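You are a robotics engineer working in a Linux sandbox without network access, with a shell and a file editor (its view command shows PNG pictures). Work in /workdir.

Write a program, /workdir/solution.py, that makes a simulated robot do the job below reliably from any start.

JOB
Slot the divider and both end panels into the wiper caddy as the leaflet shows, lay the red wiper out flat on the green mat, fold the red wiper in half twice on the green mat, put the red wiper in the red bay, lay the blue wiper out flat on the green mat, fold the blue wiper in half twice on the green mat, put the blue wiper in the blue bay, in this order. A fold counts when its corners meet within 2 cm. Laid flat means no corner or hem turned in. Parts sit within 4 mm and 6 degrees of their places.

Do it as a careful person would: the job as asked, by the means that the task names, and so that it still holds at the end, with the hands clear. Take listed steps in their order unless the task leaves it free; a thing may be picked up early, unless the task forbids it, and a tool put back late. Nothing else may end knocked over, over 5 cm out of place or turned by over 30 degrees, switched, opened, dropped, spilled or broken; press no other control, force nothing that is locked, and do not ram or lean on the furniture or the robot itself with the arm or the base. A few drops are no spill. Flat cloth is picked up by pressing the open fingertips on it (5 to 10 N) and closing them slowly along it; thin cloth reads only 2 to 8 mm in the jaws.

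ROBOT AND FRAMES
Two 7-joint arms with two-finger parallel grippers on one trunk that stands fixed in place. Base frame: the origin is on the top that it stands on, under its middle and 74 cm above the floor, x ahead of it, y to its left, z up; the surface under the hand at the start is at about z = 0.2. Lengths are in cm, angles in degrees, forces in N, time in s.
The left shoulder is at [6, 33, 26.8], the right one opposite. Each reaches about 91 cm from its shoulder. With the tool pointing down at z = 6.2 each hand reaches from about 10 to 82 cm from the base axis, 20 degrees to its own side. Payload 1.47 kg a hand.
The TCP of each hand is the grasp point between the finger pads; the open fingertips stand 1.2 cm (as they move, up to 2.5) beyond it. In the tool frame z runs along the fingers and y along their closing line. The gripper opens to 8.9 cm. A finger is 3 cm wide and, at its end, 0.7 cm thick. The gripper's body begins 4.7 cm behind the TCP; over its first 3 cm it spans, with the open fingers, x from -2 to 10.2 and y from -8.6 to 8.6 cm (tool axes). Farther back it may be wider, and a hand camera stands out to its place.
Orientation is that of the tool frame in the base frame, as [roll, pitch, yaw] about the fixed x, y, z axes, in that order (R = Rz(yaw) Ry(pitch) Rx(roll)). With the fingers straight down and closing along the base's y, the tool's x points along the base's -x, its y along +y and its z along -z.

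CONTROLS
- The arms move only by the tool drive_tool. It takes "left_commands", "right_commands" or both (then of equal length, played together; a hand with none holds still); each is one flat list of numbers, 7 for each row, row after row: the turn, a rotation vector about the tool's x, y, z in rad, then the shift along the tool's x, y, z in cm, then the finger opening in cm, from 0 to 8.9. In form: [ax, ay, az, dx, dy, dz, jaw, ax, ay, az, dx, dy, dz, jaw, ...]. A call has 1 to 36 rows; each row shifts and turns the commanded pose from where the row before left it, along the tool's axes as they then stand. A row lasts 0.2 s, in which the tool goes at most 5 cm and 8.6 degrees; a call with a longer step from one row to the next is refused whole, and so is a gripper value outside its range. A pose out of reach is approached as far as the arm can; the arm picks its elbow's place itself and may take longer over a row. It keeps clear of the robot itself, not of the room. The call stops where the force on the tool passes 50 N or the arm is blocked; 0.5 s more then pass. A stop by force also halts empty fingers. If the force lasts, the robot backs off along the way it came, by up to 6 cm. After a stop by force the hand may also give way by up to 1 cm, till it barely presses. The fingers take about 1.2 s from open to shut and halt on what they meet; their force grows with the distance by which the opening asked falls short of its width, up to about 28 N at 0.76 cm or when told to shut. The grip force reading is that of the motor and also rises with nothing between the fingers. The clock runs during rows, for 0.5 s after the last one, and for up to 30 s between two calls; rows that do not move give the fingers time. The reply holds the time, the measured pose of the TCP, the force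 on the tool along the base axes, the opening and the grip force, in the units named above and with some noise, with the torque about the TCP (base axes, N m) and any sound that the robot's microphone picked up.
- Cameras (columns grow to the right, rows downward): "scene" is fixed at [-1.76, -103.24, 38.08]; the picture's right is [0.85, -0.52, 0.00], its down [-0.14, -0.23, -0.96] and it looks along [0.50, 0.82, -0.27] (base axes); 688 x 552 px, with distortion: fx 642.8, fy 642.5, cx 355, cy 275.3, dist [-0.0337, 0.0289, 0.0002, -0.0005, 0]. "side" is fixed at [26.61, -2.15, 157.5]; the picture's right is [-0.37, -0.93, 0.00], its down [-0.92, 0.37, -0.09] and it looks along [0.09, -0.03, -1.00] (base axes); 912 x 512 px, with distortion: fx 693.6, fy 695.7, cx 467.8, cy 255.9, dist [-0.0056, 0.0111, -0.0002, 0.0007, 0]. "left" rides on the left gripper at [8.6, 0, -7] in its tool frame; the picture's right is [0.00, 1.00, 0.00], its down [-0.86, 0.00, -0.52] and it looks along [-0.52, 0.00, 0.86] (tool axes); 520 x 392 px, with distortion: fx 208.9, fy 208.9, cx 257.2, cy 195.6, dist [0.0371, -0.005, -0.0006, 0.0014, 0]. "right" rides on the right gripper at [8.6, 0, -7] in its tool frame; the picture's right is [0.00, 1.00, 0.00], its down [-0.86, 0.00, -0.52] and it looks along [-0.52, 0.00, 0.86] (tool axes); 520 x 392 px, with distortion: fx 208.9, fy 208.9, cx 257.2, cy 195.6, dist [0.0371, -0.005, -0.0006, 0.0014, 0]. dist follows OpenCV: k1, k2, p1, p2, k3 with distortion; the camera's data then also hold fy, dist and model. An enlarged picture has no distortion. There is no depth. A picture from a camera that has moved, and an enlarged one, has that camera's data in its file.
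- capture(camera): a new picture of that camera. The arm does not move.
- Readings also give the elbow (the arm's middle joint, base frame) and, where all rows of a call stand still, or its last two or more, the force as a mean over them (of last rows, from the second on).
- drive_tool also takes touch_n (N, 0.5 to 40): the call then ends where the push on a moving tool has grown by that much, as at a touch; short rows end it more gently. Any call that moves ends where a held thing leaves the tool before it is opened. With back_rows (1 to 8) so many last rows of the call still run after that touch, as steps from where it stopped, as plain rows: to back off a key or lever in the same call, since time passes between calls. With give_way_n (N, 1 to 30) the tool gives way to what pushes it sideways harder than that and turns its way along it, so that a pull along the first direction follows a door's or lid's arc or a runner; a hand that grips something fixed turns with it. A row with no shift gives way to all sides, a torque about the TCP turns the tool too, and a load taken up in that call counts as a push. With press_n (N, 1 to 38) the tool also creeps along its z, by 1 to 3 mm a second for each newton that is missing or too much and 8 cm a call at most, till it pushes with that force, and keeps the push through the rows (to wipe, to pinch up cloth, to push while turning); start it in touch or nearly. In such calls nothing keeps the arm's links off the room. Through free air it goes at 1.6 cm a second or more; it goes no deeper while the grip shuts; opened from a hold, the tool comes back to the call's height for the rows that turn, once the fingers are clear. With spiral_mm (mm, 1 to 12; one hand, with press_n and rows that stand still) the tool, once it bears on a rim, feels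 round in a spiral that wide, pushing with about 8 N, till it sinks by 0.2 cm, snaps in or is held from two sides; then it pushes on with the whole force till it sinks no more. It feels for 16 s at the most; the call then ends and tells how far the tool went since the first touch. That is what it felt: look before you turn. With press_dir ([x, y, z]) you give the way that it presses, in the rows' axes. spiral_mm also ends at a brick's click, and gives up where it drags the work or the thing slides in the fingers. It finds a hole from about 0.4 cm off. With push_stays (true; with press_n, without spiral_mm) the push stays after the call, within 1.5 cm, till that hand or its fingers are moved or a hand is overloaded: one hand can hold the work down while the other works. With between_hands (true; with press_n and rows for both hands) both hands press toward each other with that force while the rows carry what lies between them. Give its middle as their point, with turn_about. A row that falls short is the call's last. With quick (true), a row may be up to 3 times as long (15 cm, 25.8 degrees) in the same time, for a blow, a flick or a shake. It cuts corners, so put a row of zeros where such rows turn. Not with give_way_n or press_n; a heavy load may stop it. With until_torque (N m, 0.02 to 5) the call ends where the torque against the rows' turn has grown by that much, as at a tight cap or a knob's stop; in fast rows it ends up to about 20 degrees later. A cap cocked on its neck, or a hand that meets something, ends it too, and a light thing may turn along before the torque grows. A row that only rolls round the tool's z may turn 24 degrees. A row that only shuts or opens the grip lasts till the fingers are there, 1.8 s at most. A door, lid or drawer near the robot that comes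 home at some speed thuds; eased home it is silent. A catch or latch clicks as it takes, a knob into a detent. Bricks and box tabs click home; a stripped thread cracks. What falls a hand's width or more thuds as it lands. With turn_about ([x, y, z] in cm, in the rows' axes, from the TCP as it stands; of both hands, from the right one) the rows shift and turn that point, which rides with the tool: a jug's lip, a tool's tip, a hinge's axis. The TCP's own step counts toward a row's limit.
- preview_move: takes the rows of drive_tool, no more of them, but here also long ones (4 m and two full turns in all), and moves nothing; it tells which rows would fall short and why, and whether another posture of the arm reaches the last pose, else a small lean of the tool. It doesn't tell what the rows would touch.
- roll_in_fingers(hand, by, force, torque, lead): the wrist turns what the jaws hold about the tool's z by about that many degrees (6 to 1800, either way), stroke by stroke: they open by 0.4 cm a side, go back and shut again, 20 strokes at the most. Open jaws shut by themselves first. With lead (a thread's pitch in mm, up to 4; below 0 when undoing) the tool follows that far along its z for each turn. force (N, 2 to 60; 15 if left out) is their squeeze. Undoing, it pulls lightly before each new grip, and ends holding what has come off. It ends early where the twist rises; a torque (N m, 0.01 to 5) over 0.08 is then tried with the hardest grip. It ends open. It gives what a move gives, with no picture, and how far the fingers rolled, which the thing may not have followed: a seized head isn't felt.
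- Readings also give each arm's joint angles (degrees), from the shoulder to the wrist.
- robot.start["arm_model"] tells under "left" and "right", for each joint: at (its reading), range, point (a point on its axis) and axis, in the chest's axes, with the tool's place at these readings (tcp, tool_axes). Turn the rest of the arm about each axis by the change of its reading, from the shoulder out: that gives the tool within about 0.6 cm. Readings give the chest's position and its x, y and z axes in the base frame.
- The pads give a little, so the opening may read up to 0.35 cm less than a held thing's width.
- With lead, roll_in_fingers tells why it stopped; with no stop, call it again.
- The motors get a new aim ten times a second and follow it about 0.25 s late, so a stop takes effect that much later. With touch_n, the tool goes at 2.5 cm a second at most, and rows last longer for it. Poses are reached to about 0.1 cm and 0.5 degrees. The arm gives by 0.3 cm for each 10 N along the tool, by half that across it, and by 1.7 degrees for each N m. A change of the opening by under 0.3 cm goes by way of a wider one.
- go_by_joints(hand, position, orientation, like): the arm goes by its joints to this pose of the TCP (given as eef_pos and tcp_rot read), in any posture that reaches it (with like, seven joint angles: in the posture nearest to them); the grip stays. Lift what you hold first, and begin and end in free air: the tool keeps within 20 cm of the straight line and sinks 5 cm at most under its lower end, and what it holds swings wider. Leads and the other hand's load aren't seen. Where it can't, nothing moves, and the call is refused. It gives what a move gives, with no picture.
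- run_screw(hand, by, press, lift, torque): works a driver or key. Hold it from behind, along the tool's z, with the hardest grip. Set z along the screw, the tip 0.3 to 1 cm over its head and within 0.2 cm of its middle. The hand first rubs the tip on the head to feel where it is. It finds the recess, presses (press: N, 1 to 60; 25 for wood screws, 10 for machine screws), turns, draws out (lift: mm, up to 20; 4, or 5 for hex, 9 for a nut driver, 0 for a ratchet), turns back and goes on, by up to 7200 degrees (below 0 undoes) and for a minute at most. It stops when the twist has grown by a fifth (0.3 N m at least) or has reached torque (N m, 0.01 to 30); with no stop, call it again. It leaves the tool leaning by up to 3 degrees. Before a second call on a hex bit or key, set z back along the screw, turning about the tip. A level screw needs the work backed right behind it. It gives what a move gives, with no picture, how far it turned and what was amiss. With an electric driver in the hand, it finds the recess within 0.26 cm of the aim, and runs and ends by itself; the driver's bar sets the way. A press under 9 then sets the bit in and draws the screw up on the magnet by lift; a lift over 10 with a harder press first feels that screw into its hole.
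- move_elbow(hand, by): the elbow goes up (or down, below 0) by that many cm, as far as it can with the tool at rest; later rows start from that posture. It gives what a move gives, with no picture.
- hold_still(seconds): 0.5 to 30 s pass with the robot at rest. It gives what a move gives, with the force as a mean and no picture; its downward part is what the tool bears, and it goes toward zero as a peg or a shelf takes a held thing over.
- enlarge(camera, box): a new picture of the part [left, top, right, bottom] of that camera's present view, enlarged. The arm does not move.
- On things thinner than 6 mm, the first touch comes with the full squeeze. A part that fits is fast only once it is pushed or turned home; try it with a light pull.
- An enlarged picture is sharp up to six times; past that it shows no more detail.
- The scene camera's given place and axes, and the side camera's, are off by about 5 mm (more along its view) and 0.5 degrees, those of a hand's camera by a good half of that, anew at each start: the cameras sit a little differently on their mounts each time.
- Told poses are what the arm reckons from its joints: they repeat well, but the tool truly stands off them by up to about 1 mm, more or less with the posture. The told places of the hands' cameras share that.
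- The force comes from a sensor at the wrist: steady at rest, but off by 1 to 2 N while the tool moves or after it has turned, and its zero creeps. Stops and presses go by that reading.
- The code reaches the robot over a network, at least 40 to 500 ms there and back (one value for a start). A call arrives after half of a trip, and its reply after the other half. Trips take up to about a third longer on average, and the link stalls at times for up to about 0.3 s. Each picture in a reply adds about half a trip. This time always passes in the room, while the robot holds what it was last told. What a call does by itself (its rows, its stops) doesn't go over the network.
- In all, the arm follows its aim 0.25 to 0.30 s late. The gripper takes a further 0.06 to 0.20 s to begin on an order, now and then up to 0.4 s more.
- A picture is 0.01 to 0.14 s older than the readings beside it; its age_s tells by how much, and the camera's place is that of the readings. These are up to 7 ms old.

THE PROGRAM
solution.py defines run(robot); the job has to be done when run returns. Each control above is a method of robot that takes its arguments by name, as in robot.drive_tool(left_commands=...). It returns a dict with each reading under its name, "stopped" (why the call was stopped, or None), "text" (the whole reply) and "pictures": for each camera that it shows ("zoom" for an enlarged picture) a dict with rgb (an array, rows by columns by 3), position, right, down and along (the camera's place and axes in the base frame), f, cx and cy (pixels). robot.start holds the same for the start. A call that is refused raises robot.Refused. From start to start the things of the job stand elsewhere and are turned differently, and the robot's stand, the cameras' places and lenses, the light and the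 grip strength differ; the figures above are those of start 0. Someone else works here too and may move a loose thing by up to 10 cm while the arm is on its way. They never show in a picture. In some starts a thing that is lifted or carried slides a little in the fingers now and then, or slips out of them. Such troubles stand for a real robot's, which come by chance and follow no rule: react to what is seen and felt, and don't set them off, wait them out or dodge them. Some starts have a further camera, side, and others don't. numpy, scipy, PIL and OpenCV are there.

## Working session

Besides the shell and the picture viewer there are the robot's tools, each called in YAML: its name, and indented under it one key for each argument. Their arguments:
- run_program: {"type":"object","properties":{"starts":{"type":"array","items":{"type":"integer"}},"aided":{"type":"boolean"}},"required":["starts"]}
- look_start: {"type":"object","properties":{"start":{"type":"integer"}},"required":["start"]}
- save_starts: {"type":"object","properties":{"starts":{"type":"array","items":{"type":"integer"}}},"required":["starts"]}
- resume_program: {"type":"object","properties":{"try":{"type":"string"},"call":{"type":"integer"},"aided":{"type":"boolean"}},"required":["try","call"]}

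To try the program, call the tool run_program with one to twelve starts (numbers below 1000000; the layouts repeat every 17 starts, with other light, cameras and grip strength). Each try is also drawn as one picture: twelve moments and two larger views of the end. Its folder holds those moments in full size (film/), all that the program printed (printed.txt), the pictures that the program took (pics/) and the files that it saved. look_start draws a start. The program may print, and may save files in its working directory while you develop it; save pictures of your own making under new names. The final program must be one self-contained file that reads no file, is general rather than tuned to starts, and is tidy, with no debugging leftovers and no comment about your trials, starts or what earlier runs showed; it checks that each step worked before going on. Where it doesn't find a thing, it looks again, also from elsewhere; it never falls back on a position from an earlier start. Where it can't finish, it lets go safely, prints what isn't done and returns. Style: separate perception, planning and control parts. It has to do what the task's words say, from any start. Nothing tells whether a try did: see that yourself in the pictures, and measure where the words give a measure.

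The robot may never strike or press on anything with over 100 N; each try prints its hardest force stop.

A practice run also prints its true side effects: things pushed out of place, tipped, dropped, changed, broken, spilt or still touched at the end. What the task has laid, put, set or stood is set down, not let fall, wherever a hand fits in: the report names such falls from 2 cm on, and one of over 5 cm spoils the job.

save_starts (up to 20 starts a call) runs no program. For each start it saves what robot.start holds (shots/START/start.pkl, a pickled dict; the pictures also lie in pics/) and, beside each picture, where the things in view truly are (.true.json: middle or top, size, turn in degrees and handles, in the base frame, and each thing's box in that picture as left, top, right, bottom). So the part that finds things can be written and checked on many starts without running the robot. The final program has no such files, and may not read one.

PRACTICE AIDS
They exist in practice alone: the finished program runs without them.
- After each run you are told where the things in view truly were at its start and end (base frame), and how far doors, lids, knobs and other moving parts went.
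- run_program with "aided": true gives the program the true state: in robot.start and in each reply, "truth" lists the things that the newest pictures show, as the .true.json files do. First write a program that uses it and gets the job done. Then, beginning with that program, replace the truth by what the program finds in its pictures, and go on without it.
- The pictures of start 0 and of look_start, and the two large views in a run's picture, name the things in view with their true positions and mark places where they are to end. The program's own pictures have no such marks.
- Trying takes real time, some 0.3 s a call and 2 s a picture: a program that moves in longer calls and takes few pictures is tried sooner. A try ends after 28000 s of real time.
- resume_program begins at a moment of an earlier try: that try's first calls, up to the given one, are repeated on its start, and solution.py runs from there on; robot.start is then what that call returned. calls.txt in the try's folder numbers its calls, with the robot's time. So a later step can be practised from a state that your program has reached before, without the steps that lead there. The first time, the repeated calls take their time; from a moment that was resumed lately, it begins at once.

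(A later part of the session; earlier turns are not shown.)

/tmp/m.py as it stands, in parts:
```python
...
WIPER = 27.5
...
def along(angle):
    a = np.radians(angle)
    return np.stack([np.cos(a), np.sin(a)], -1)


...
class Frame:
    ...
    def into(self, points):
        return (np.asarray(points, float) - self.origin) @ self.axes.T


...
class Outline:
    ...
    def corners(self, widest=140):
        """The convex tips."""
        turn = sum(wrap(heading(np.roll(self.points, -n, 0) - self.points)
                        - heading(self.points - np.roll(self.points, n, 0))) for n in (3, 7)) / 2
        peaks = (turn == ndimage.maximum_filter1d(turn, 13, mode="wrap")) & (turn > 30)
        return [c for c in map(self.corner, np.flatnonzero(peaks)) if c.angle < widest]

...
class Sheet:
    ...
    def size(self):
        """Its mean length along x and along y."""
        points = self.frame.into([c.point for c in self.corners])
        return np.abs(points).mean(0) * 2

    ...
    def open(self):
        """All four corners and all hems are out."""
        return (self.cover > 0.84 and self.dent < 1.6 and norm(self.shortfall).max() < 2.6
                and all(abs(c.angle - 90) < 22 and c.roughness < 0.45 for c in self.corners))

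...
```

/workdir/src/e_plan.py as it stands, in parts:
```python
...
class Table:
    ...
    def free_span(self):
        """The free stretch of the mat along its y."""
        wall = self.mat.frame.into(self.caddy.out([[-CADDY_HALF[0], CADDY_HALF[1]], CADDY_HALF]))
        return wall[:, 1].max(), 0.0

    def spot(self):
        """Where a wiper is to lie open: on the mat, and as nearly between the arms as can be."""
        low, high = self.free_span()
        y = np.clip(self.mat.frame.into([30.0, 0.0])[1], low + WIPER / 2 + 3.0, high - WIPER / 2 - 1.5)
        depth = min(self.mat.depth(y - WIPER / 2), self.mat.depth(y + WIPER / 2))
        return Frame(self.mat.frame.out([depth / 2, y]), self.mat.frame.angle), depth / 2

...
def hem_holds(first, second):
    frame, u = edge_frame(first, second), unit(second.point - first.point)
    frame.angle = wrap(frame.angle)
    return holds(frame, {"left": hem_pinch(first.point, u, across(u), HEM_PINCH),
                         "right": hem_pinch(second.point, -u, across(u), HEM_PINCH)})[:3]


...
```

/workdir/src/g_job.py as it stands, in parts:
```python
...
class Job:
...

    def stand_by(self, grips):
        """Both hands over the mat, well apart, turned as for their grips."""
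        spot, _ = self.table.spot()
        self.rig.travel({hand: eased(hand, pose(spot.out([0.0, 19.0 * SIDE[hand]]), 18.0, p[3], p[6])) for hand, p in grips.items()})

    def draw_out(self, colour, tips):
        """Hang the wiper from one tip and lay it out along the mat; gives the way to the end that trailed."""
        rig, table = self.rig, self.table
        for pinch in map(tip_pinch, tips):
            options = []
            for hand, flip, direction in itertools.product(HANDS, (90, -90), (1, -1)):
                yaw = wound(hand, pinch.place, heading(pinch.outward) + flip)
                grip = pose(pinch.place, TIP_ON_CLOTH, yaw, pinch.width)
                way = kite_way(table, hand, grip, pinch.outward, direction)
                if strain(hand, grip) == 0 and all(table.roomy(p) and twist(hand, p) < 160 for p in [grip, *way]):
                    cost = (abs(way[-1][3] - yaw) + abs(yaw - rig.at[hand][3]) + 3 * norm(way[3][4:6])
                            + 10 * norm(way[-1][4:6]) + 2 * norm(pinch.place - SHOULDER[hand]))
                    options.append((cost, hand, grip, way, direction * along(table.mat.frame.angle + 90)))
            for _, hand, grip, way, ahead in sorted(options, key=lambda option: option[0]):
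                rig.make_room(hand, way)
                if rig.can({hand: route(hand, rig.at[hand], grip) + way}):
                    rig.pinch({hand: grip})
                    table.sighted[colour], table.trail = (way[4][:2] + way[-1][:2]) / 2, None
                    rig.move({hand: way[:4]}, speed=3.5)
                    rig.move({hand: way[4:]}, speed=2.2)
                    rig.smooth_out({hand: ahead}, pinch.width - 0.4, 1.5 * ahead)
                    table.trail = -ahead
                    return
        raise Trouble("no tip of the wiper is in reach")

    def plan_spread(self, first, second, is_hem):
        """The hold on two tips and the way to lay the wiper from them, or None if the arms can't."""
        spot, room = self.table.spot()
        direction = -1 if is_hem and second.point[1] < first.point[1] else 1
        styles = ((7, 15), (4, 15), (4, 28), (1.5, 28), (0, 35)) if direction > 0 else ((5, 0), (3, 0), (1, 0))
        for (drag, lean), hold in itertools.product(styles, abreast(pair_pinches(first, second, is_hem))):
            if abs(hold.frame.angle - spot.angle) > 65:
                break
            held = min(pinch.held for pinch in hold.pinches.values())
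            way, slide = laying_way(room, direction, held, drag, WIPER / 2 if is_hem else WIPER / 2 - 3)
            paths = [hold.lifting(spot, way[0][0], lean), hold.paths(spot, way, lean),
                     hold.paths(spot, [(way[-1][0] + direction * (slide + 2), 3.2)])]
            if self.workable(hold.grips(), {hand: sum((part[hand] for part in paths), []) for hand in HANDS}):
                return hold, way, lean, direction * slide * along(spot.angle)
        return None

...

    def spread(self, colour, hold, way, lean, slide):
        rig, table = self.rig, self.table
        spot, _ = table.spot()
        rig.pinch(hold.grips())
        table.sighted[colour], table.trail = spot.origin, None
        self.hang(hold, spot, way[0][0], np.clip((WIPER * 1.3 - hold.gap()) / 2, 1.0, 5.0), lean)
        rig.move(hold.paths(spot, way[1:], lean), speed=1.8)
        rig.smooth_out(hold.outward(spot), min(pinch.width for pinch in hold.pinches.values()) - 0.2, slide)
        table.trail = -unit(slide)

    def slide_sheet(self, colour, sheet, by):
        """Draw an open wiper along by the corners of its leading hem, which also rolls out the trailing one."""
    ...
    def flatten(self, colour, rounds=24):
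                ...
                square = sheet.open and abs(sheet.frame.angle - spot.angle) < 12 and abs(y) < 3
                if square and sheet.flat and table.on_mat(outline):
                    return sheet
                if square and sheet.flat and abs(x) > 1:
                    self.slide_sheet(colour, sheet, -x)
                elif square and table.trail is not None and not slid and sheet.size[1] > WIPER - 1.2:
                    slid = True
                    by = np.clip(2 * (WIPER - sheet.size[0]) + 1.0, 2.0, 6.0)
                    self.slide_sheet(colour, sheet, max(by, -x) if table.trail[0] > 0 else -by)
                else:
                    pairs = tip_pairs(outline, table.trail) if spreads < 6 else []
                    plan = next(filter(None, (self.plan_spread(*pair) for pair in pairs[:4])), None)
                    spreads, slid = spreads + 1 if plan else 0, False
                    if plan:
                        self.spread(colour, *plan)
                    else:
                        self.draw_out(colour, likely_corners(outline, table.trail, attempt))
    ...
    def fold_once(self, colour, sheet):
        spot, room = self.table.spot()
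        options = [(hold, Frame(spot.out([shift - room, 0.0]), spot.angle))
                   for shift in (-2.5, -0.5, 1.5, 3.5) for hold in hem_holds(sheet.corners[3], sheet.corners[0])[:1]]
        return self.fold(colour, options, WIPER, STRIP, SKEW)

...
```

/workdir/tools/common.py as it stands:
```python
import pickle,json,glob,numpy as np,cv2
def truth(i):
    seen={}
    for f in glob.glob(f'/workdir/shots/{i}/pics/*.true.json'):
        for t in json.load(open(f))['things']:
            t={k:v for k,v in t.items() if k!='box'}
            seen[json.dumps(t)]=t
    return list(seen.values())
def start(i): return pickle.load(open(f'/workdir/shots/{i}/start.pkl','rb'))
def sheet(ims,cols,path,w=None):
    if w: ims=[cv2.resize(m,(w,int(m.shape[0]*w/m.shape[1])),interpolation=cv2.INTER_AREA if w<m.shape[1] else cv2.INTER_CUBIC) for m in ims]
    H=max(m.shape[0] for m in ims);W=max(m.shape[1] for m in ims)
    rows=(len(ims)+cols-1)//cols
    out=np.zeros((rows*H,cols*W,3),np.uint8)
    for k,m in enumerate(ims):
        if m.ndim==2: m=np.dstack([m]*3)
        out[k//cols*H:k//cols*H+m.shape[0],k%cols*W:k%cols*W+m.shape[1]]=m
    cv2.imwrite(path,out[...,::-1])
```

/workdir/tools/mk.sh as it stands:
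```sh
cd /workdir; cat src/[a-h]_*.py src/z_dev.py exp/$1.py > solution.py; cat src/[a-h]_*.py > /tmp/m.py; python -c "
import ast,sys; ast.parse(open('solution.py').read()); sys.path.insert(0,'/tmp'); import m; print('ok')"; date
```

```bash
cd /workdir && python - <<'E'
p='src/e_plan.py'; s=open(p).read()
s=s.replace('''    def spot(self):
        """Where a wiper is to lie open: on the mat, and as nearly between the arms as can be."""
        low, high = self.free_span()
        y = np.clip(self.mat.frame.into([30.0, 0.0])[1], low + WIPER / 2 + 3.0, high - WIPER / 2 - 1.5)
''','''    def spot(self, width=WIPER):
        """Where a wiper is to lie open, as nearly between the arms as can be, and half the mat's depth there."""
        low, high = self.free_span()
        y = max(min(self.mat.frame.into([30.0, 0.0])[1], high - width / 2 - 1.5), low + 22.5)
''')
open(p,'w').write(s)
p='src/g_job.py'; s=open(p).read()
s=s.replace('''        spot, room = self.table.spot()
        direction = -1''','''        spot, room = self.table.spot(WIPER if is_hem else 1.4 * WIPER)
        direction = -1''').replace("return hold, way, lean, direction * slide * along(spot.angle)","return hold, way, lean, direction * slide * along(spot.angle), spot")
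s=s.replace('''    def spread(self, colour, hold, way, lean, slide):
        rig, table = self.rig, self.table
        spot, _ = table.spot()
''','''    def spread(self, colour, hold, way, lean, slide, spot):
        rig, table = self.rig, self.table
''')
s=s.replace("hem_holds(sheet.corners[3], sheet.corners[0])[:1]]","hem_holds(sheet.corners[3], sheet.corners[0])]")
i=s.index("    def stand_by("); j=s.index("    def draw_out(")
s=s[:i]+s[j:]
open(p,'w').write(s)
E
sh tools/mk.sh f2 && for i in 1 2 3 4; do python tools/mock.py $i | cut -c1-160 | grep -E "unwork|plan_sp|slide|look_over|TROUBLE|Error|FINAL|end;" | uniq | head -12; done
```

```text
ok
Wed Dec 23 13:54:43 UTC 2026
  38.4   look_over_mat [21.5, 48.5] 0.0 room 14.4 spot [35.9, 25.8] [('end panel', 0.71, [24.6, 17.2]), ('end panel', 0.69, [39.6, 21.9]), ('divider', 0.57, [33
 130.6   look_over_mat [21.5, 48.5] 0.0 room 14.4 spot [35.9, 25.8] []
 164.8   plan_spread [36.4, 48.5] [36.5, 11.4] off ? ? ang 29 57 lean 15 land -20.8 end 1.2 w [4.6, 4.6] yaws [180.3, -179.9]
 199.8       unworkable [('r', 2, 'T', [32.8, 19.6, 18.0, 65.4]), ('r', 3, 'T', [36.0, 15.5, 30.0, 85.9])]
 199.8   plan_spread [44.9, 43.7] [26.8, 25.7] off ? ? ang 46 91 lean 0 land 13.2 end -10.5 w [4.6, 4.4] yaws [157.2, -135.0]
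 234.4 > slide_sheet red 5.7852117411878154
 254.8       unworkable [('l', 0, 'LR', [47.6, 37.7, 2.9, 270.1])]
 254.8       unworkable [('l', 0, 'LR', [47.6, 37.7, 2.9, 90.1])]
 254.8       unworkable [('l', 0, 'LR', [47.6, 37.7, 2.9, 270.1])]
 254.8       unworkable [('l', 0, 'LR', [47.6, 37.7, 2.9, 90.1])]
 254.8       unworkable [('l', 0, 'LR', [47.6, 37.7, 2.9, 270.1])]
 254.8       unworkable [('l', 0, 'LR', [47.6, 37.7, 2.9, 90.1])]
  38.0   look_over_mat [21.5, 38.5] -0.0 room 14.8 spot [36.3, 15.8] [('end panel', 0.73, [42.8, 12.1]), ('end panel', 0.61, [22.2, 10.5]), ('divider', 0.54, [3
 142.0   look_over_mat [21.5, 38.5] -0.0 room 14.9 spot [36.4, 15.8] []
 175.6   plan_spread [36.4, 38.5] [36.4, 1.3] off ? ? ang 29 57 lean 15 land -20.8 end 1.2 w [4.6, 4.6] yaws [180.6, -180.3]
 210.2       unworkable [('r', 2, 'T', [33.4, 9.5, 18.0, 64.9]), ('r', 3, 'T', [36.4, 5.5, 30.0, 84.8])]
 210.2   plan_spread [45.3, 33.7] [27.3, 15.7] off ? ? ang 46 91 lean 0 land 13.7 end -10.1 w [4.6, 3.4] yaws [157.2, -135.0]
 244.8 > slide_sheet red 5.770700763863118
 264.8   plan_spread [50.8, 2.0] [50.8, 29.5] off ? ? ang 90 90 lean 15 land -20.8 end 5.0 w [3.4, 3.4] yaws [270.0, -270.0]
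 303.0 > slide_sheet red 2.920644538013886
 319.6       unworkable [('r', 0, 'R', [25.8, 3.8, 2.9, -269.9]), ('r', 10, 'R', [28.0, 3.8, 3.4, -270.0])]
 428.0 FINAL red unseen
 466.0   plan_spread [36.4, 38.7] [36.4, 1.3] off ? ? ang 28 55 lean 15 land -20.8 end 1.2 w [4.6, 4.6] yaws [180.1, -180.1]
 501.6   plan_spread [27.3, 15.7] [45.3, -2.3] off ? ? ang 90 46 lean 0 land 13.7 end -10.0 w [4.0, 4.6] yaws [315.0, -157.2]
  22.6   look_over_mat [21.5, 18.7] -0.0 room 15.7 spot [37.2, -0.0] [('end panel', 0.73, [46.2, -9.2]), ('end panel', 0.62, [15.1, -17.2]), ('divider', 0.6, [3
 118.4   look_over_mat [21.5, 18.5] 0.0 room 15.7 spot [37.2, 0.0] []
 165.4   plan_spread [36.4, 18.5] [36.4, -18.7] off ? ? ang 29 56 lean 15 land -20.8 end 2.2 w [4.6, 4.6] yaws [180.8, -180.3]
 199.6       unworkable [('l', 2, 'T', [34.1, 6.1, 18.0, -65.1]), ('l', 3, 'T', [37.2, 10.3, 30.0, -85.3])]
 199.6   plan_spread [28.1, -0.1] [46.2, -18.1] off ? ? ang 91 45 lean 0 land 14.5 end -10.2 w [4.0, 4.6] yaws [135.1, -157.4]
 235.8 > slide_sheet red 5.825358090600638
 254.2   plan_spread [51.5, -13.7] [51.5, 13.9] off ? ? ang 90 90 lean 15 land -20.8 end 6.0 w [4.0, 4.0] yaws [270.1, -269.9]
 290.8 > slide_sheet red 3.1025333273369737
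 416.8 FINAL red unseen
 466.0   plan_spread [36.6, -18.7] [36.6, 18.7] off ? ? ang 58 28 lean 15 land -20.8 end 2.2 w [4.6, 4.6] yaws [180.3, -179.8]
 500.8       unworkable [('r', 2, 'T', [34.0, -6.2, 18.0, 65.5]), ('r', 3, 'T', [37.2, -10.3, 30.0, 86.0])]
 500.8   plan_spread [46.1, 18.0] [28.0, -0.1] off ? ? ang 45 87 lean 0 land 14.5 end -10.2 w [4.6, 4.4] yaws [157.7, -134.9]
  38.2   look_over_mat [16.5, 23.2] -0.0 room 14.7 spot [31.2, 0.8] [('end panel', 0.74, [33.5, 2.2]), ('end panel', 0.73, [41.7, -5.2]), ('divider', 0.6, [27.1
 144.6   look_over_mat [16.5, 23.3] -0.0 room 14.7 spot [31.2, 0.8] [('divider', 0.34, [17.5, -22.8])]
 176.4   plan_spread [31.4, 23.4] [31.4, -13.8] off ? ? ang 29 56 lean 15 land -20.8 end 2.2 w [4.6, 4.6] yaws [180.4, -180.2]
 211.0       unworkable [('r', 2, 'T', [28.1, -5.3, 18.0, 65.4]), ('r', 3, 'T', [31.2, -9.4, 30.0, 85.9])]
 211.0   plan_spread [40.2, 18.8] [22.1, 0.7] off ? ? ang 46 91 lean 0 land 13.5 end -11.2 w [4.6, 4.4] yaws [157.1, -135.0]
 246.2 > slide_sheet red 5.780088367788416
 265.8       unworkable [('r', 0, 'LR', [42.8, -11.2, 2.9, -269.9])]
 265.8       unworkable [('r', 0, 'LR', [42.8, -11.2, 2.9, -89.9])]
 265.8       unworkable [('r', 0, 'LR', [42.8, -11.2, 2.9, -269.9])]
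 265.8       unworkable [('r', 0, 'LR', [42.8, -11.2, 2.9, -89.9])]
 265.8       unworkable [('r', 0, 'LR', [42.8, -11.2, 2.9, -269.9])]
 265.8       unworkable [('r', 0, 'LR', [42.8, -11.2, 2.9, -89.9])]
```

```bash
cd /workdir && python - <<'E'
p='src/g_job.py'; s=open(p).read()
s=s.replace("self.slide_sheet(colour, sheet, max(by, -x) if table.trail[0] > 0 else -by)","self.slide_sheet(colour, sheet, max((WIPER - sheet.size[0]) / 2 - x, 1.0) if table.trail[0] > 0 else -by)")
open(p,'w').write(s)
E
sh tools/mk.sh f2 && python tools/mock.py 0 | tail -2
```

```text
ok
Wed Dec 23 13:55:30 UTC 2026
 715.6 end; real 5
```

run_program:
  starts: [0,1,2,3,4,5,6,7,9,12,14,16]
  aided: true

```text
start 0: the program ran to its end; ended at 496 s after 311 calls; force stops 0; side effects: none; picture: runs/027_start0/film.png
truly, at the start (base frame, cm): caddy end panel middle [24.2, -4.3, 4.5], turned -141.0 degrees; caddy divider middle [24.1, -22.2, 2.7], turned 8.0 degrees; caddy end panel middle [41.3, -18.9, 4.5], turned -111.0 degrees; red wiper middle [25.8, 26.7, 1.8], its own corners [[33.6, 17.7, 0.1], [29.2, 27.1, 0.1], [24.3, 36.8, 0.1], [23.5, 18.6, 0.6]], 24% lying open; green mat top [47.3, -19.0, 0.2], turned 90.0 degrees; red bay top [32.6, -41.0, 0.6], turned 90.0 degrees; blue wiper middle [53.6, 26.9, 1.7], its own corners [[60.3, 21.1, 0.1], [55.9, 27.6, 0.1], [44.2, 37.1, 0.1], [54.5, 22.0, 2.5]], 24% lying open; blue bay top [50.4, -41.0, 0.6], turned 90.0 degrees; wiper caddy leaflet middle [61.0, -8.4, 13.5], turned -91.0 degrees; wiper caddy middle [41.5, -41.0, 3.0], turned -90.0 degrees
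truly, at the end (base frame, cm): caddy end panel middle [23.8, -40.9, 4.9], turned -90.0 degrees; caddy divider middle [41.6, -40.8, 3.1], turned 90.0 degrees; caddy end panel middle [59.2, -40.8, 4.9], turned -90.0 degrees; red wiper middle [34.2, -0.1, 1.4], its own corners [[29.4, -12.4, 0.8], [32.9, 1.1, 0.3], [33.3, 10.9, 0.3], [34.0, 7.9, 0.3]], 28% lying open; green mat top [47.3, -19.0, 0.2], turned 90.0 degrees; red bay top [32.6, -41.0, 0.6], turned 90.0 degrees; blue wiper middle [53.6, 26.9, 1.7], its own corners [[60.3, 21.1, 0.1], [55.9, 27.6, 0.1], [44.2, 37.1, 0.1], [54.5, 22.0, 2.5]], 24% lying open; blue bay top [50.4, -41.0, 0.6], turned 90.0 degrees; wiper caddy leaflet middle [61.2, -6.8, 13.5], turned -91.0 degrees

start 1: the program ran to its end; ended at 210 s after 141 calls; force stops 0; side effects: none; picture: runs/027_start1/film.png
truly, at the start (base frame, cm): caddy end panel middle [24.4, 17.2, 4.5], turned -65.0 degrees; caddy divider middle [33.5, 17.5, 2.7], turned -90.0 degrees; caddy end panel middle [39.8, 21.9, 4.5], turned -101.0 degrees; red wiper middle [26.6, 66.8, 1.5], its own corners [[33.6, 58.0, 0.1], [30.1, 69.7, 0.1], [23.1, 75.2, 0.1], [26.1, 56.8, 0.1]], 31% lying open; green mat top [47.2, 16.0, 0.2], turned 90.0 degrees; red bay top [32.6, -6.0, 0.6], turned 90.0 degrees; blue wiper middle [57.4, 59.4, 1.3], its own corners [[60.5, 51.7, 0.1], [59.1, 59.2, 0.1], [51.5, 72.2, 0.1], [64.9, 64.2, 0.3]], 29% lying open; blue bay top [50.4, -6.0, 0.6], turned 90.0 degrees; wiper caddy middle [41.5, -6.0, 3.0], turned -90.0 degrees; wiper caddy leaflet middle [61.2, 27.1, 13.5], turned -86.0 degrees; red hose plug middle [32.2, -23.6, 0.8], turned 0.0 degrees; red hose plug middle [24.2, -23.6, 0.8],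 turned 0.0 degrees; blue hose plug middle [36.2, -29.1, 0.8], turned 0.0 degrees
truly, at the end (base frame, cm): caddy end panel middle [24.4, 17.2, 4.5], turned -65.0 degrees; caddy divider middle [33.5, 17.5, 2.7], turned -90.0 degrees; caddy end panel middle [39.8, 21.9, 4.5], turned -101.0 degrees; red wiper middle [26.6, 66.8, 1.5], its own corners [[33.6, 58.0, 0.1], [30.1, 69.7, 0.1], [23.1, 75.2, 0.1], [26.1, 56.8, 0.1]], 31% lying open; green mat top [47.2, 16.0, 0.2], turned 90.0 degrees; red bay top [32.6, -6.0, 0.6], turned 90.0 degrees; blue wiper middle [57.4, 59.4, 1.3], its own corners [[60.5, 51.7, 0.1], [59.1, 59.2, 0.1], [51.5, 72.2, 0.1], [64.9, 64.2, 0.3]], 29% lying open; blue bay top [50.4, -6.0, 0.6], turned 90.0 degrees; wiper caddy middle [41.5, -6.0, 3.0], turned -90.0 degrees; red hose plug middle [32.2, -23.6, 0.8], turned 0.0 degrees; blue hose plug middle [36.2, -29.1, 0.8], turned 0.0 degrees; red hose plug middle [24.2, -23.6, 0.8], turned 0.0 degrees; blue hose plug middle [28.2, -29.1, 0.8], turned 0.0 degrees; yellow hose plug middle [40.2, -35.6, 0.8], turned 0.0 degrees

start 2: the program ran to its end; ended at 812 s after 465 calls; force stops 0; side effects: none; picture: runs/027_start2/film.png
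truly, at the start (base frame, cm): caddy end panel middle [22.1, 10.6, 4.5], turned -141.0 degrees; caddy divider middle [33.1, 14.1, 2.7], turned -89.0 degrees; caddy end panel middle [42.9, 12.2, 4.5], turned 126.0 degrees; red wiper middle [24.7, 58.3, 1.9], its own corners [[26.5, 47.4, 0.1], [28.6, 57.8, 0.1], [28.3, 65.0, 0.1], [19.0, 51.0, 1.1]], 22% lying open; green mat top [47.3, 6.0, 0.2], turned 90.0 degrees; red bay top [32.6, -16.0, 0.6], turned 90.0 degrees; blue wiper middle [48.6, 58.7, 1.7], its own corners [[55.7, 53.1, 0.1], [51.6, 59.7, 0.1], [41.6, 69.6, 0.1], [43.7, 51.8, 0.1]], 27% lying open; blue bay top [50.4, -16.0, 0.6], turned 90.0 degrees; wiper caddy leaflet middle [61.6, 16.7, 13.5], turned -88.0 degrees; wiper caddy middle [41.5, -16.0, 3.0], turned -90.0 degrees
truly, at the end (base frame, cm): caddy end panel middle [23.6, -15.8, 4.9], turned -90.0 degrees; caddy divider middle [41.5, -16.1, 3.1], turned -90.0 degrees; caddy end panel middle [59.4, -15.9, 4.9], turned 90.0 degrees; red wiper middle [36.8, 11.6, 1.0], its own corners [[34.6, -0.7, 0.3], [33.0, 14.4, 0.3], [41.4, 27.6, 0.6], [27.7, 15.4, 0.3]], 40% lying open; green mat top [47.3, 6.0, 0.2], turned 90.0 degrees; red bay top [32.6, -15.9, 0.6], turned 90.0 degrees; blue wiper middle [48.6, 58.7, 1.7], its own corners [[55.7, 53.1, 0.1], [51.6, 59.7, 0.1], [41.6, 69.6, 0.1], [43.7, 51.8, 0.1]], 27% lying open; blue bay top [50.4, -16.0, 0.6], turned 90.0 degrees; yellow hose plug middle [40.2, -45.6, 0.8], turned 0.0 degrees; blue hose plug middle [28.2, -39.1, 0.8], turned 0.0 degrees; blue hose plug middle [36.2, -39.1, 0.8], turned 0.0 degrees; red hose plug middle [32.2, -33.6, 0.8], turned 0.0 degrees; red hose plug middle [24.2, -33.6, 0.8], turned 0.0 degrees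; wiper caddy leaflet middle [61.6, 16.7, 13.5], turned -88.0 degrees; wiper caddy middle [41.5, -16.0, 3.0], turned -90.0 degrees

start 3: the program ran to its end; ended at 297 s after 218 calls; force stops 0; side effects: none; picture: runs/027_start3/film.png
truly, at the start (base frame, cm): caddy end panel middle [14.8, -17.3, 4.3], turned -69.0 degrees; caddy divider middle [32.6, -12.7, 2.7], turned -108.0 degrees; caddy end panel middle [46.4, -9.1, 4.5], turned -79.0 degrees; red wiper middle [24.8, 32.2, 1.8], its own corners [[31.3, 23.4, 0.1], [29.3, 35.7, 0.1], [24.4, 39.7, 0.5], [21.5, 26.3, 0.1]], 22% lying open; green mat top [47.3, -14.0, 0.2], turned 90.0 degrees; red bay top [32.6, -36.0, 0.6], turned 90.0 degrees; blue wiper middle [49.8, 26.6, 2.3], its own corners [[55.6, 20.0, 0.1], [50.6, 27.8, 0.1], [39.9, 36.8, 0.4], [52.4, 22.9, 4.0]], 19% lying open; blue bay top [50.4, -36.0, 0.6], turned 90.0 degrees; wiper caddy leaflet middle [63.1, -2.0, 13.5], turned -89.0 degrees; wiper caddy middle [41.5, -36.0, 3.0], turned -90.0 degrees
truly, at the end (base frame, cm): caddy end panel middle [14.8, -17.3, 4.3], turned -69.0 degrees; caddy divider middle [40.0, -34.5, 5.9], turned -91.0 degrees; caddy end panel middle [46.4, -9.1, 4.5], turned -79.0 degrees; red wiper middle [24.8, 32.2, 1.8], its own corners [[31.3, 23.4, 0.1], [29.3, 35.7, 0.1], [24.4, 39.7, 0.5], [21.5, 26.3, 0.1]], 22% lying open; green mat top [47.3, -14.0, 0.2], turned 90.0 degrees; red bay top [32.6, -36.0, 0.6], turned 90.0 degrees; blue wiper middle [49.8, 26.6, 2.3], its own corners [[55.6, 20.0, 0.1], [50.6, 27.8, 0.1], [39.9, 36.8, 0.4], [52.4, 22.9, 4.0]], 19% lying open; blue bay top [50.4, -36.0, 0.6], turned 90.0 degrees; wiper caddy middle [41.5, -36.0,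 3.0], turned -90.0 degrees; red hose plug middle [32.2, -53.6, 0.8], turned 0.0 degrees; blue hose plug middle [36.2, -59.1, 0.8], turned 0.0 degrees; red hose plug middle [24.2, -53.6, 0.8], turned 0.0 degrees; blue hose plug middle [28.2, -59.1, 0.8], turned 0.0 degrees; yellow hose plug middle [40.2, -65.6, 0.8], turned 0.0 degrees

start 4: the program ran to its end; ended at 642 s after 394 calls; force stops 1, the hardest at 50 N; side effects: none; picture: runs/027_start4/film.png
truly, at the start (base frame, cm): caddy end panel middle [33.7, 2.2, 4.5], turned -95.0 degrees; caddy divider middle [26.9, -6.1, 2.7], turned -80.0 degrees; caddy end panel middle [41.9, -5.1, 4.5], turned -85.0 degrees; red wiper middle [25.4, 42.4, 2.4], its own corners [[29.9, 32.9, 0.1], [28.5, 42.2, 0.1], [25.5, 51.0, 0.1], [27.3, 38.0, 2.9]], 16% lying open; green mat top [42.3, -9.0, 0.2], turned 90.0 degrees; red bay top [27.6, -31.0, 0.6], turned 90.0 degrees; blue wiper middle [49.2, 39.0, 1.7], its own corners [[57.4, 37.2, 0.1], [50.4, 41.9, 0.1], [40.3, 47.1, 0.1], [49.8, 33.3, 3.4]], 21% lying open; blue bay top [45.4, -31.0, 0.6], turned 90.0 degrees; wiper caddy leaflet middle [56.9, 1.8, 13.5], turned -94.0 degrees; wiper caddy middle [36.5, -31.0, 3.0], turned -90.0 degrees
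truly, at the end (base frame, cm): caddy end panel middle [18.6, -31.1, 4.9], turned -90.0 degrees; caddy divider middle [36.4, -30.8, 3.1], turned -90.0 degrees; caddy end panel middle [54.2, -30.9, 4.9], turned -90.0 degrees; red wiper middle [30.6, 1.3, 0.7], its own corners [[40.3, -12.5, 0.3], [43.4, 14.4, 0.4], [19.9, 14.9, 0.3], [19.9, -12.3, 0.3]], 80% lying open; green mat top [42.3, -9.0, 0.2], turned 90.0 degrees; red bay top [27.6, -31.0, 0.6], turned 90.0 degrees; blue wiper middle [49.2, 39.0, 1.7], its own corners [[57.4, 37.2, 0.1], [50.4, 41.9, 0.1], [40.3, 47.1, 0.1], [49.8, 33.3, 3.4]], 21% lying open; blue bay top [45.4, -31.0, 0.6], turned 90.0 degrees; wiper caddy leaflet middle [57.8, 1.6, 13.5], turned -91.0 degrees; wiper caddy middle [36.5, -31.0, 3.0], turned -90.0 degrees

start 5: the program ran to its end; ended at 627 s after 349 calls; force stops 0; side effects: none; picture: runs/027_start5/film.png
truly, at the start (base frame, cm): caddy end panel middle [28.5, -9.9, 4.5], turned 96.0 degrees; caddy divider middle [46.7, -6.4, 2.7], turned 87.0 degrees; caddy end panel middle [38.1, -8.2, 4.5], turned -63.0 degrees; red wiper middle [25.2, 35.0, 2.0], its own corners [[29.1, 24.6, 0.5], [30.3, 35.7, 0.1], [27.5, 42.6, 0.1], [19.1, 31.7, 1.4]], 20% lying open; green mat top [47.3, -9.0, 0.2], turned 90.0 degrees; red bay top [32.6, -31.0, 0.6], turned 90.0 degrees; blue wiper middle [47.9, 37.7, 1.7], its own corners [[53.6, 32.9, 0.1], [49.3, 39.5, 0.1], [41.7, 49.3, 0.1], [40.0, 30.9, 0.1]], 27% lying open; blue bay top [50.4, -31.0, 0.6], turned 90.0 degrees; wiper caddy leaflet middle [62.7, 1.3, 13.5], turned -88.0 degrees; wiper caddy middle [41.5, -31.0, 3.0], turned -90.0 degrees
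truly, at the end (base frame, cm): caddy end panel middle [27.9, -10.5, 4.5], turned 97.0 degrees; caddy divider middle [41.4, -31.1, 3.1], turned 90.0 degrees; caddy end panel middle [59.3, -30.8, 4.9], turned -90.0 degrees; red wiper middle [25.2, 35.0, 2.0], its own corners [[29.1, 24.6, 0.5], [30.3, 35.7, 0.1], [27.5, 42.6, 0.1], [19.1, 31.7, 1.4]], 20% lying open; green mat top [47.3, -9.0, 0.2], turned 90.0 degrees; red bay top [32.6, -31.0, 0.6], turned 90.0 degrees; blue wiper middle [47.9, 37.7, 1.7], its own corners [[53.6, 32.9, 0.1], [49.3, 39.5, 0.1], [41.7, 49.3, 0.1], [40.0, 30.9, 0.1]], 27% lying open; blue bay top [50.4, -31.0, 0.6], turned 90.0 degrees; wiper caddy middle [41.5, -31.0, 3.0], turned -90.0 degrees; red hose plug middle [32.2, -48.6, 0.8], turned 0.0 degrees; red hose plug middle [24.2, -48.6, 0.8], turned 0.0 degrees; blue hose plug middle [36.2, -54.1, 0.8], turned 0.0 degrees; blue hose plug middle [28.2, -54.1, 0.8], turned 0.0 degrees; yellow hose plug middle [40.2, -60.6, 0.8], turned 0.0 degrees

start 6: the program ran to its end; ended at 425 s after 285 calls; force stops 0; side effects: none; picture: runs/027_start6/film.png
truly, at the start (base frame, cm): caddy end panel middle [9.3, 13.3, 4.4], turned 1.0 degrees; caddy divider middle [26.6, 11.4, 2.7], turned -62.0 degrees; caddy end panel middle [39.5, 19.4, 4.5], turned -97.0 degrees; red wiper middle [19.0, 59.4, 1.9], its own corners [[20.7, 49.0, 0.1], [24.4, 58.6, 0.1], [22.7, 67.1, 0.5], [15.8, 51.3, 0.4]], 21% lying open; green mat top [42.3, 11.0, 0.2], turned 90.0 degrees; red bay top [27.6, -11.0, 0.6], turned 90.0 degrees; blue wiper middle [46.6, 60.1, 1.7], its own corners [[51.1, 51.1, 0.1], [48.9, 59.4, 0.1], [42.0, 73.2, 0.1], [52.5, 61.0, 0.1]], 24%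 lying open; blue bay top [45.4, -11.0, 0.6], turned 90.0 degrees; wiper caddy leaflet middle [57.0, 21.9, 13.5], turned -87.0 degrees; wiper caddy middle [36.5, -11.0, 3.0], turned -90.0 degrees
truly, at the end (base frame, cm): caddy end panel middle [9.2, 14.5, 4.4], turned 2.0 degrees; caddy divider middle [36.6, -11.0, 3.1], turned -90.0 degrees; caddy end panel middle [54.3, -10.9, 4.9], turned -90.0 degrees; red wiper middle [19.0, 59.4, 1.9], its own corners [[20.7, 49.0, 0.1], [24.4, 58.6, 0.1], [22.7, 67.1, 0.5], [15.8, 51.3, 0.4]], 21% lying open; green mat top [42.3, 11.0, 0.2], turned 90.0 degrees; red bay top [27.6, -10.9, 0.6], turned 90.0 degrees; blue wiper middle [46.6, 60.1, 1.7], its own corners [[51.1, 51.1, 0.1], [48.9, 59.4, 0.1], [42.0, 73.2, 0.1], [52.5, 61.0, 0.1]], 24% lying open; blue bay top [45.4, -11.0, 0.6], turned 90.0 degrees; wiper caddy middle [36.5, -10.9, 3.0], turned -90.0 degrees; red hose plug middle [27.2, -28.6, 0.8], turned 0.0 degrees; red hose plug middle [19.2, -28.6, 0.8], turned 0.0 degrees; blue hose plug middle [31.2, -34.1, 0.8], turned 0.0 degrees; blue hose plug middle [23.2, -34.1, 0.8], turned 0.0 degrees; yellow hose plug middle [35.2, -40.6, 0.8], turned 0.0 degrees

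start 7: the program ran to its end; ended at 663 s after 408 calls; force stops 0; side effects: none; picture: runs/027_start7/film.png
truly, at the start (base frame, cm): caddy end panel middle [21.6, -24.5, 4.5], turned -87.0 degrees; caddy divider middle [27.4, -26.2, 2.7], turned -86.0 degrees; caddy end panel middle [38.3, -22.3, 4.5], turned -103.0 degrees; red wiper middle [19.4, 16.5, 1.8], its own corners [[25.9, 7.4, 0.1], [23.4, 17.1, 0.2], [16.8, 25.7, 0.1], [17.6, 7.4, 0.9]], 25% lying open; green mat top [42.3, -29.0, 0.2], turned 90.0 degrees; red bay top [27.6, -51.0, 0.6], turned 90.0 degrees; blue wiper middle [47.9, 16.2, 1.6], its own corners [[55.1, 9.0, 0.1], [49.9, 16.0, 0.1], [42.8, 28.9, 0.1], [40.2, 9.3, 0.1]], 30% lying open; blue bay top [45.4, -51.0, 0.6], turned 90.0 degrees; wiper caddy leaflet middle [58.4, -18.0, 13.5], turned -90.0 degrees; wiper caddy middle [36.5, -51.0, 3.0], turned -90.0 degrees; red hose plug middle [27.2, -68.6, 0.8], turned 0.0 degrees; blue hose plug middle [31.2, -74.1, 0.8], turned 0.0 degrees
truly, at the end (base frame, cm): caddy end panel middle [18.6, -50.9, 4.9], turned -90.0 degrees; caddy divider middle [36.4, -50.9, 3.1], turned -90.0 degrees; caddy end panel middle [54.2, -50.9, 4.9], turned -90.0 degrees; red wiper middle [32.5, -18.9, 1.1], its own corners [[33.6, -34.2, 0.8], [38.4, -16.8, 0.3], [33.8, -1.0, 0.3], [28.0, -17.8, 0.3]], 54% lying open; green mat top [42.3, -29.0, 0.2], turned 90.0 degrees; red bay top [27.6, -51.0, 0.6], turned 90.0 degrees; blue wiper middle [47.9, 16.2, 1.6], its own corners [[55.1, 9.0, 0.1], [49.9, 16.0, 0.1], [42.8, 28.9, 0.1], [40.2, 9.3, 0.1]], 30% lying open; blue bay top [45.4, -51.0, 0.6], turned 90.0 degrees; wiper caddy leaflet middle [58.4, -18.0,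 13.5], turned -90.0 degrees

start 9: the program ran to its end; ended at 555 s after 306 calls; force stops 0; side effects: none; picture: runs/027_start9/film.png
truly, at the start (base frame, cm): caddy end panel middle [17.9, -23.1, 4.5], turned -80.0 degrees; caddy divider middle [26.9, -29.4, 2.7], turned 110.0 degrees; caddy end panel middle [40.8, -19.0, 4.5], turned 63.0 degrees; red wiper middle [24.9, 21.8, 2.3], its own corners [[30.1, 11.8, 0.1], [27.6, 23.7, 0.1], [23.3, 30.2, 0.1], [25.2, 15.1, 0.7]], 18% lying open; green mat top [42.3, -29.0, 0.2], turned 90.0 degrees; red bay top [27.6, -51.0, 0.6], turned 90.0 degrees; blue wiper middle [50.1, 14.7, 1.7], its own corners [[58.5, 10.4, 0.1], [52.7, 15.8, 0.1], [41.5, 24.7, 0.1], [47.6, 6.4, 0.1]], 29% lying open; blue bay top [45.4, -51.0, 0.6], turned 90.0 degrees; wiper caddy leaflet middle [58.4, -18.0, 13.5], turned -90.0 degrees; wiper caddy middle [36.5, -51.0, 3.0], turned -90.0 degrees; red hose plug middle [27.2, -68.6, 0.8], turned 0.0 degrees; blue hose plug middle [31.2, -74.1, 0.8], turned 0.0 degrees
truly, at the end (base frame, cm): caddy end panel middle [18.6, -50.9, 4.9], turned 90.0 degrees; caddy divider middle [36.6, -51.1, 3.1], turned 90.0 degrees; caddy end panel middle [54.2, -50.9, 4.9], turned -90.0 degrees; red wiper middle [30.0, -17.3, 0.6], its own corners [[19.5, -31.8, 0.5], [16.9, -5.8, 0.8], [34.3, -2.4, 0.4], [33.7, -28.1, 0.4]], 74% lying open; green mat top [42.3, -29.0, 0.2], turned 90.0 degrees; red bay top [27.6, -51.0, 0.6], turned 90.0 degrees; blue wiper middle [50.1, 14.7, 1.7], its own corners [[58.5, 10.4, 0.1], [52.7, 15.8, 0.1], [41.5, 24.7, 0.1], [47.6, 6.4, 0.1]], 29% lying open; blue bay top [45.4, -51.0, 0.6], turned 90.0 degrees; wiper caddy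 leaflet middle [59.4, -18.1, 13.5], turned -88.0 degrees

start 12: the program ran to its end; ended at 865 s after 495 calls; force stops 0; side effects: wiper red is still touched; picture: runs/027_start12/film.png
truly, at the start (base frame, cm): caddy end panel middle [30.2, 3.1, 4.5], turned 78.0 degrees; caddy divider middle [10.2, -6.7, 2.5], turned 75.0 degrees; caddy end panel middle [42.8, 2.0, 4.5], turned -108.0 degrees; red wiper middle [27.8, 40.0, 2.0], its own corners [[32.9, 30.8, 0.1], [32.4, 41.0, 0.1], [27.8, 48.3, 0.1], [28.5, 31.5, 1.0]], 19% lying open; green mat top [47.3, -4.0, 0.2], turned 90.0 degrees; red bay top [32.6, -26.0, 0.6], turned 90.0 degrees; blue wiper middle [55.4, 47.7, 1.6], its own corners [[62.7, 41.0, 0.1], [55.3, 46.1, 0.1], [50.8, 57.8, 0.1], [58.5, 55.6, 0.1]], 26% lying open; blue bay top [50.4, -26.0, 0.6], turned 90.0 degrees; wiper caddy leaflet middle [62.8, 7.1, 13.5], turned -87.0 degrees; wiper caddy middle [41.5, -26.0, 3.0], turned -90.0 degrees
truly, at the end (base frame, cm): caddy end panel middle [23.6, -26.0, 4.9], turned 90.0 degrees; caddy divider middle [41.4, -25.8, 3.1], turned 90.0 degrees; caddy end panel middle [59.3, -25.8, 4.9], turned 90.0 degrees; red wiper middle [37.0, 4.9, 0.7], its own corners [[25.1, 18.5, 0.3], [25.9, -7.7, 1.1], [46.1, -6.0, 0.3], [47.6, 17.9, 0.3]], 82% lying open; green mat top [47.3, -4.0, 0.2], turned 90.0 degrees; red bay top [32.5, -25.9, 0.6], turned 90.0 degrees; blue wiper middle [55.4, 47.7, 1.6], its own corners [[62.7, 41.0, 0.1], [55.3, 46.1, 0.1], [50.8, 57.8, 0.1], [58.5, 55.6, 0.1]], 26% lying open; blue bay top [50.3, -26.0, 0.6], turned 90.0 degrees; wiper caddy middle [41.4, -26.0, 3.0], turned -90.0 degrees; wiper caddy leaflet middle [62.8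, 7.1, 13.5], turned -87.0 degrees; red hose plug middle [32.2, -43.6, 0.8], turned 0.0 degrees; red hose plug middle [24.2, -43.6, 0.8], turned 0.0 degrees; blue hose plug middle [28.2, -49.1, 0.8], turned 0.0 degrees; blue hose plug middle [36.2, -49.1, 0.8], turned 0.0 degrees

start 14: the program ran to its end; ended at 543 s after 379 calls; force stops 0; side effects: none; picture: runs/027_start14/film.png
truly, at the start (base frame, cm): caddy end panel middle [20.4, -16.2, 4.4], turned 27.0 degrees; caddy divider middle [34.5, -25.3, 2.7], turned 81.0 degrees; caddy end panel middle [48.0, -15.7, 4.5], turned -100.0 degrees; red wiper middle [25.6, 23.3, 1.8], its own corners [[32.1, 13.6, 0.1], [29.0, 25.7, 0.1], [23.1, 33.1, 0.1], [23.0, 14.1, 1.4]], 23% lying open; green mat top [47.3, -24.0, 0.2], turned 90.0 degrees; red bay top [32.6, -46.0, 0.6], turned 90.0 degrees; blue wiper middle [56.1, 22.1, 1.6], its own corners [[63.5, 14.5, 0.2], [58.9, 21.6, 0.1], [49.2, 33.8, 0.1], [56.0, 18.0, 2.8]], 25% lying open; blue bay top [50.4, -46.0, 0.6], turned 90.0 degrees; wiper caddy middle [41.5, -46.0, 3.0], turned -90.0 degrees; wiper caddy leaflet middle [63.5, -12.3, 13.5], turned -91.0 degrees
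truly, at the end (base frame, cm): caddy end panel middle [41.6, -45.9, 4.9], turned 90.0 degrees; caddy divider middle [43.5, -30.1, 4.1], turned 98.0 degrees; caddy end panel middle [48.0, -16.8, 4.5], turned -100.0 degrees; red wiper middle [25.6, 23.3, 1.8], its own corners [[32.1, 13.6, 0.1], [29.0, 25.7, 0.1], [23.1, 33.1, 0.1], [23.0, 14.1, 1.4]], 23% lying open; green mat top [47.3, -24.0, 0.2], turned 90.0 degrees; red bay top [32.6, -46.0, 0.6], turned 90.0 degrees; blue wiper middle [53.6, 34.2, 1.5], its own corners [[64.6, 34.2, 0.1], [56.3, 36.4, 0.1], [40.1, 35.6, 0.1], [55.8, 32.3, 4.9]], 25% lying open; blue bay top [50.4, -46.0, 0.6], turned 90.0 degrees; wiper caddy middle [41.5, -46.0, 3.0], turned -90.0 degrees; red hose plug middle [32.2, -63.6, 0.8], turned 0.0 degrees; red hose plug middle [24.2, -63.6, 0.8], turned 0.0 degrees; yellow hose plug middle [40.2, -75.6, 0.8], turned 0.0 degrees

start 16: the program ran to its end; ended at 721 s after 448 calls; force stops 0; side effects: none; picture: runs/027_start16/film.png
truly, at the start (base frame, cm): caddy end panel middle [25.4, -15.9, 4.5], turned -90.0 degrees; caddy divider middle [38.7, -3.8, 2.7], turned -78.0 degrees; caddy end panel middle [40.1, -21.2, 4.5], turned -1.0 degrees; red wiper middle [28.6, 33.9, 2.2], its own corners [[34.9, 24.5, 0.1], [30.6, 37.2, 0.1], [25.6, 42.6, 0.1], [31.2, 30.5, 2.5]], 17% lying open; green mat top [47.3, -14.0, 0.2], turned 90.0 degrees; red bay top [32.6, -36.0, 0.6], turned 90.0 degrees; blue wiper middle [52.1, 36.6, 1.7], its own corners [[55.4, 28.7, 0.1], [54.0, 36.6, 0.1], [46.5, 48.7, 0.7], [59.0, 40.0, 3.0]], 26% lying open; blue bay top [50.4, -36.0, 0.6], turned 90.0 degrees; wiper caddy leaflet middle [63.4, -3.0, 13.5],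 turned -90.0 degrees; wiper caddy middle [41.5, -36.0, 3.0], turned -90.0 degrees
truly, at the end (base frame, cm): caddy end panel middle [23.6, -35.8, 4.9], turned -90.0 degrees; caddy divider middle [41.5, -36.1, 3.1], turned -90.0 degrees; caddy end panel middle [59.3, -35.8, 4.9], turned -90.0 degrees; red wiper middle [33.2, -0.3, 0.7], its own corners [[20.7, -13.2, 0.3], [45.1, -13.7, 0.3], [46.2, 13.5, 0.6], [24.1, 12.5, 0.3]], 82% lying open; green mat top [47.3, -14.0, 0.2], turned 90.0 degrees; red bay top [32.6, -35.9, 0.6], turned 90.0 degrees; blue wiper middle [52.1, 36.6, 1.7], its own corners [[55.4, 28.7, 0.1], [54.0, 36.6, 0.1], [46.5, 48.7, 0.7], [59.0, 40.0, 3.0]], 26% lying open; blue bay top [50.4, -36.0, 0.6], turned 90.0 degrees; wiper caddy leaflet middle [63.4, -3.0, 13.5], turned -90.0 degrees; wiper caddy middle [41.5, -36.0, 3.0], turned -90.0 degrees
```

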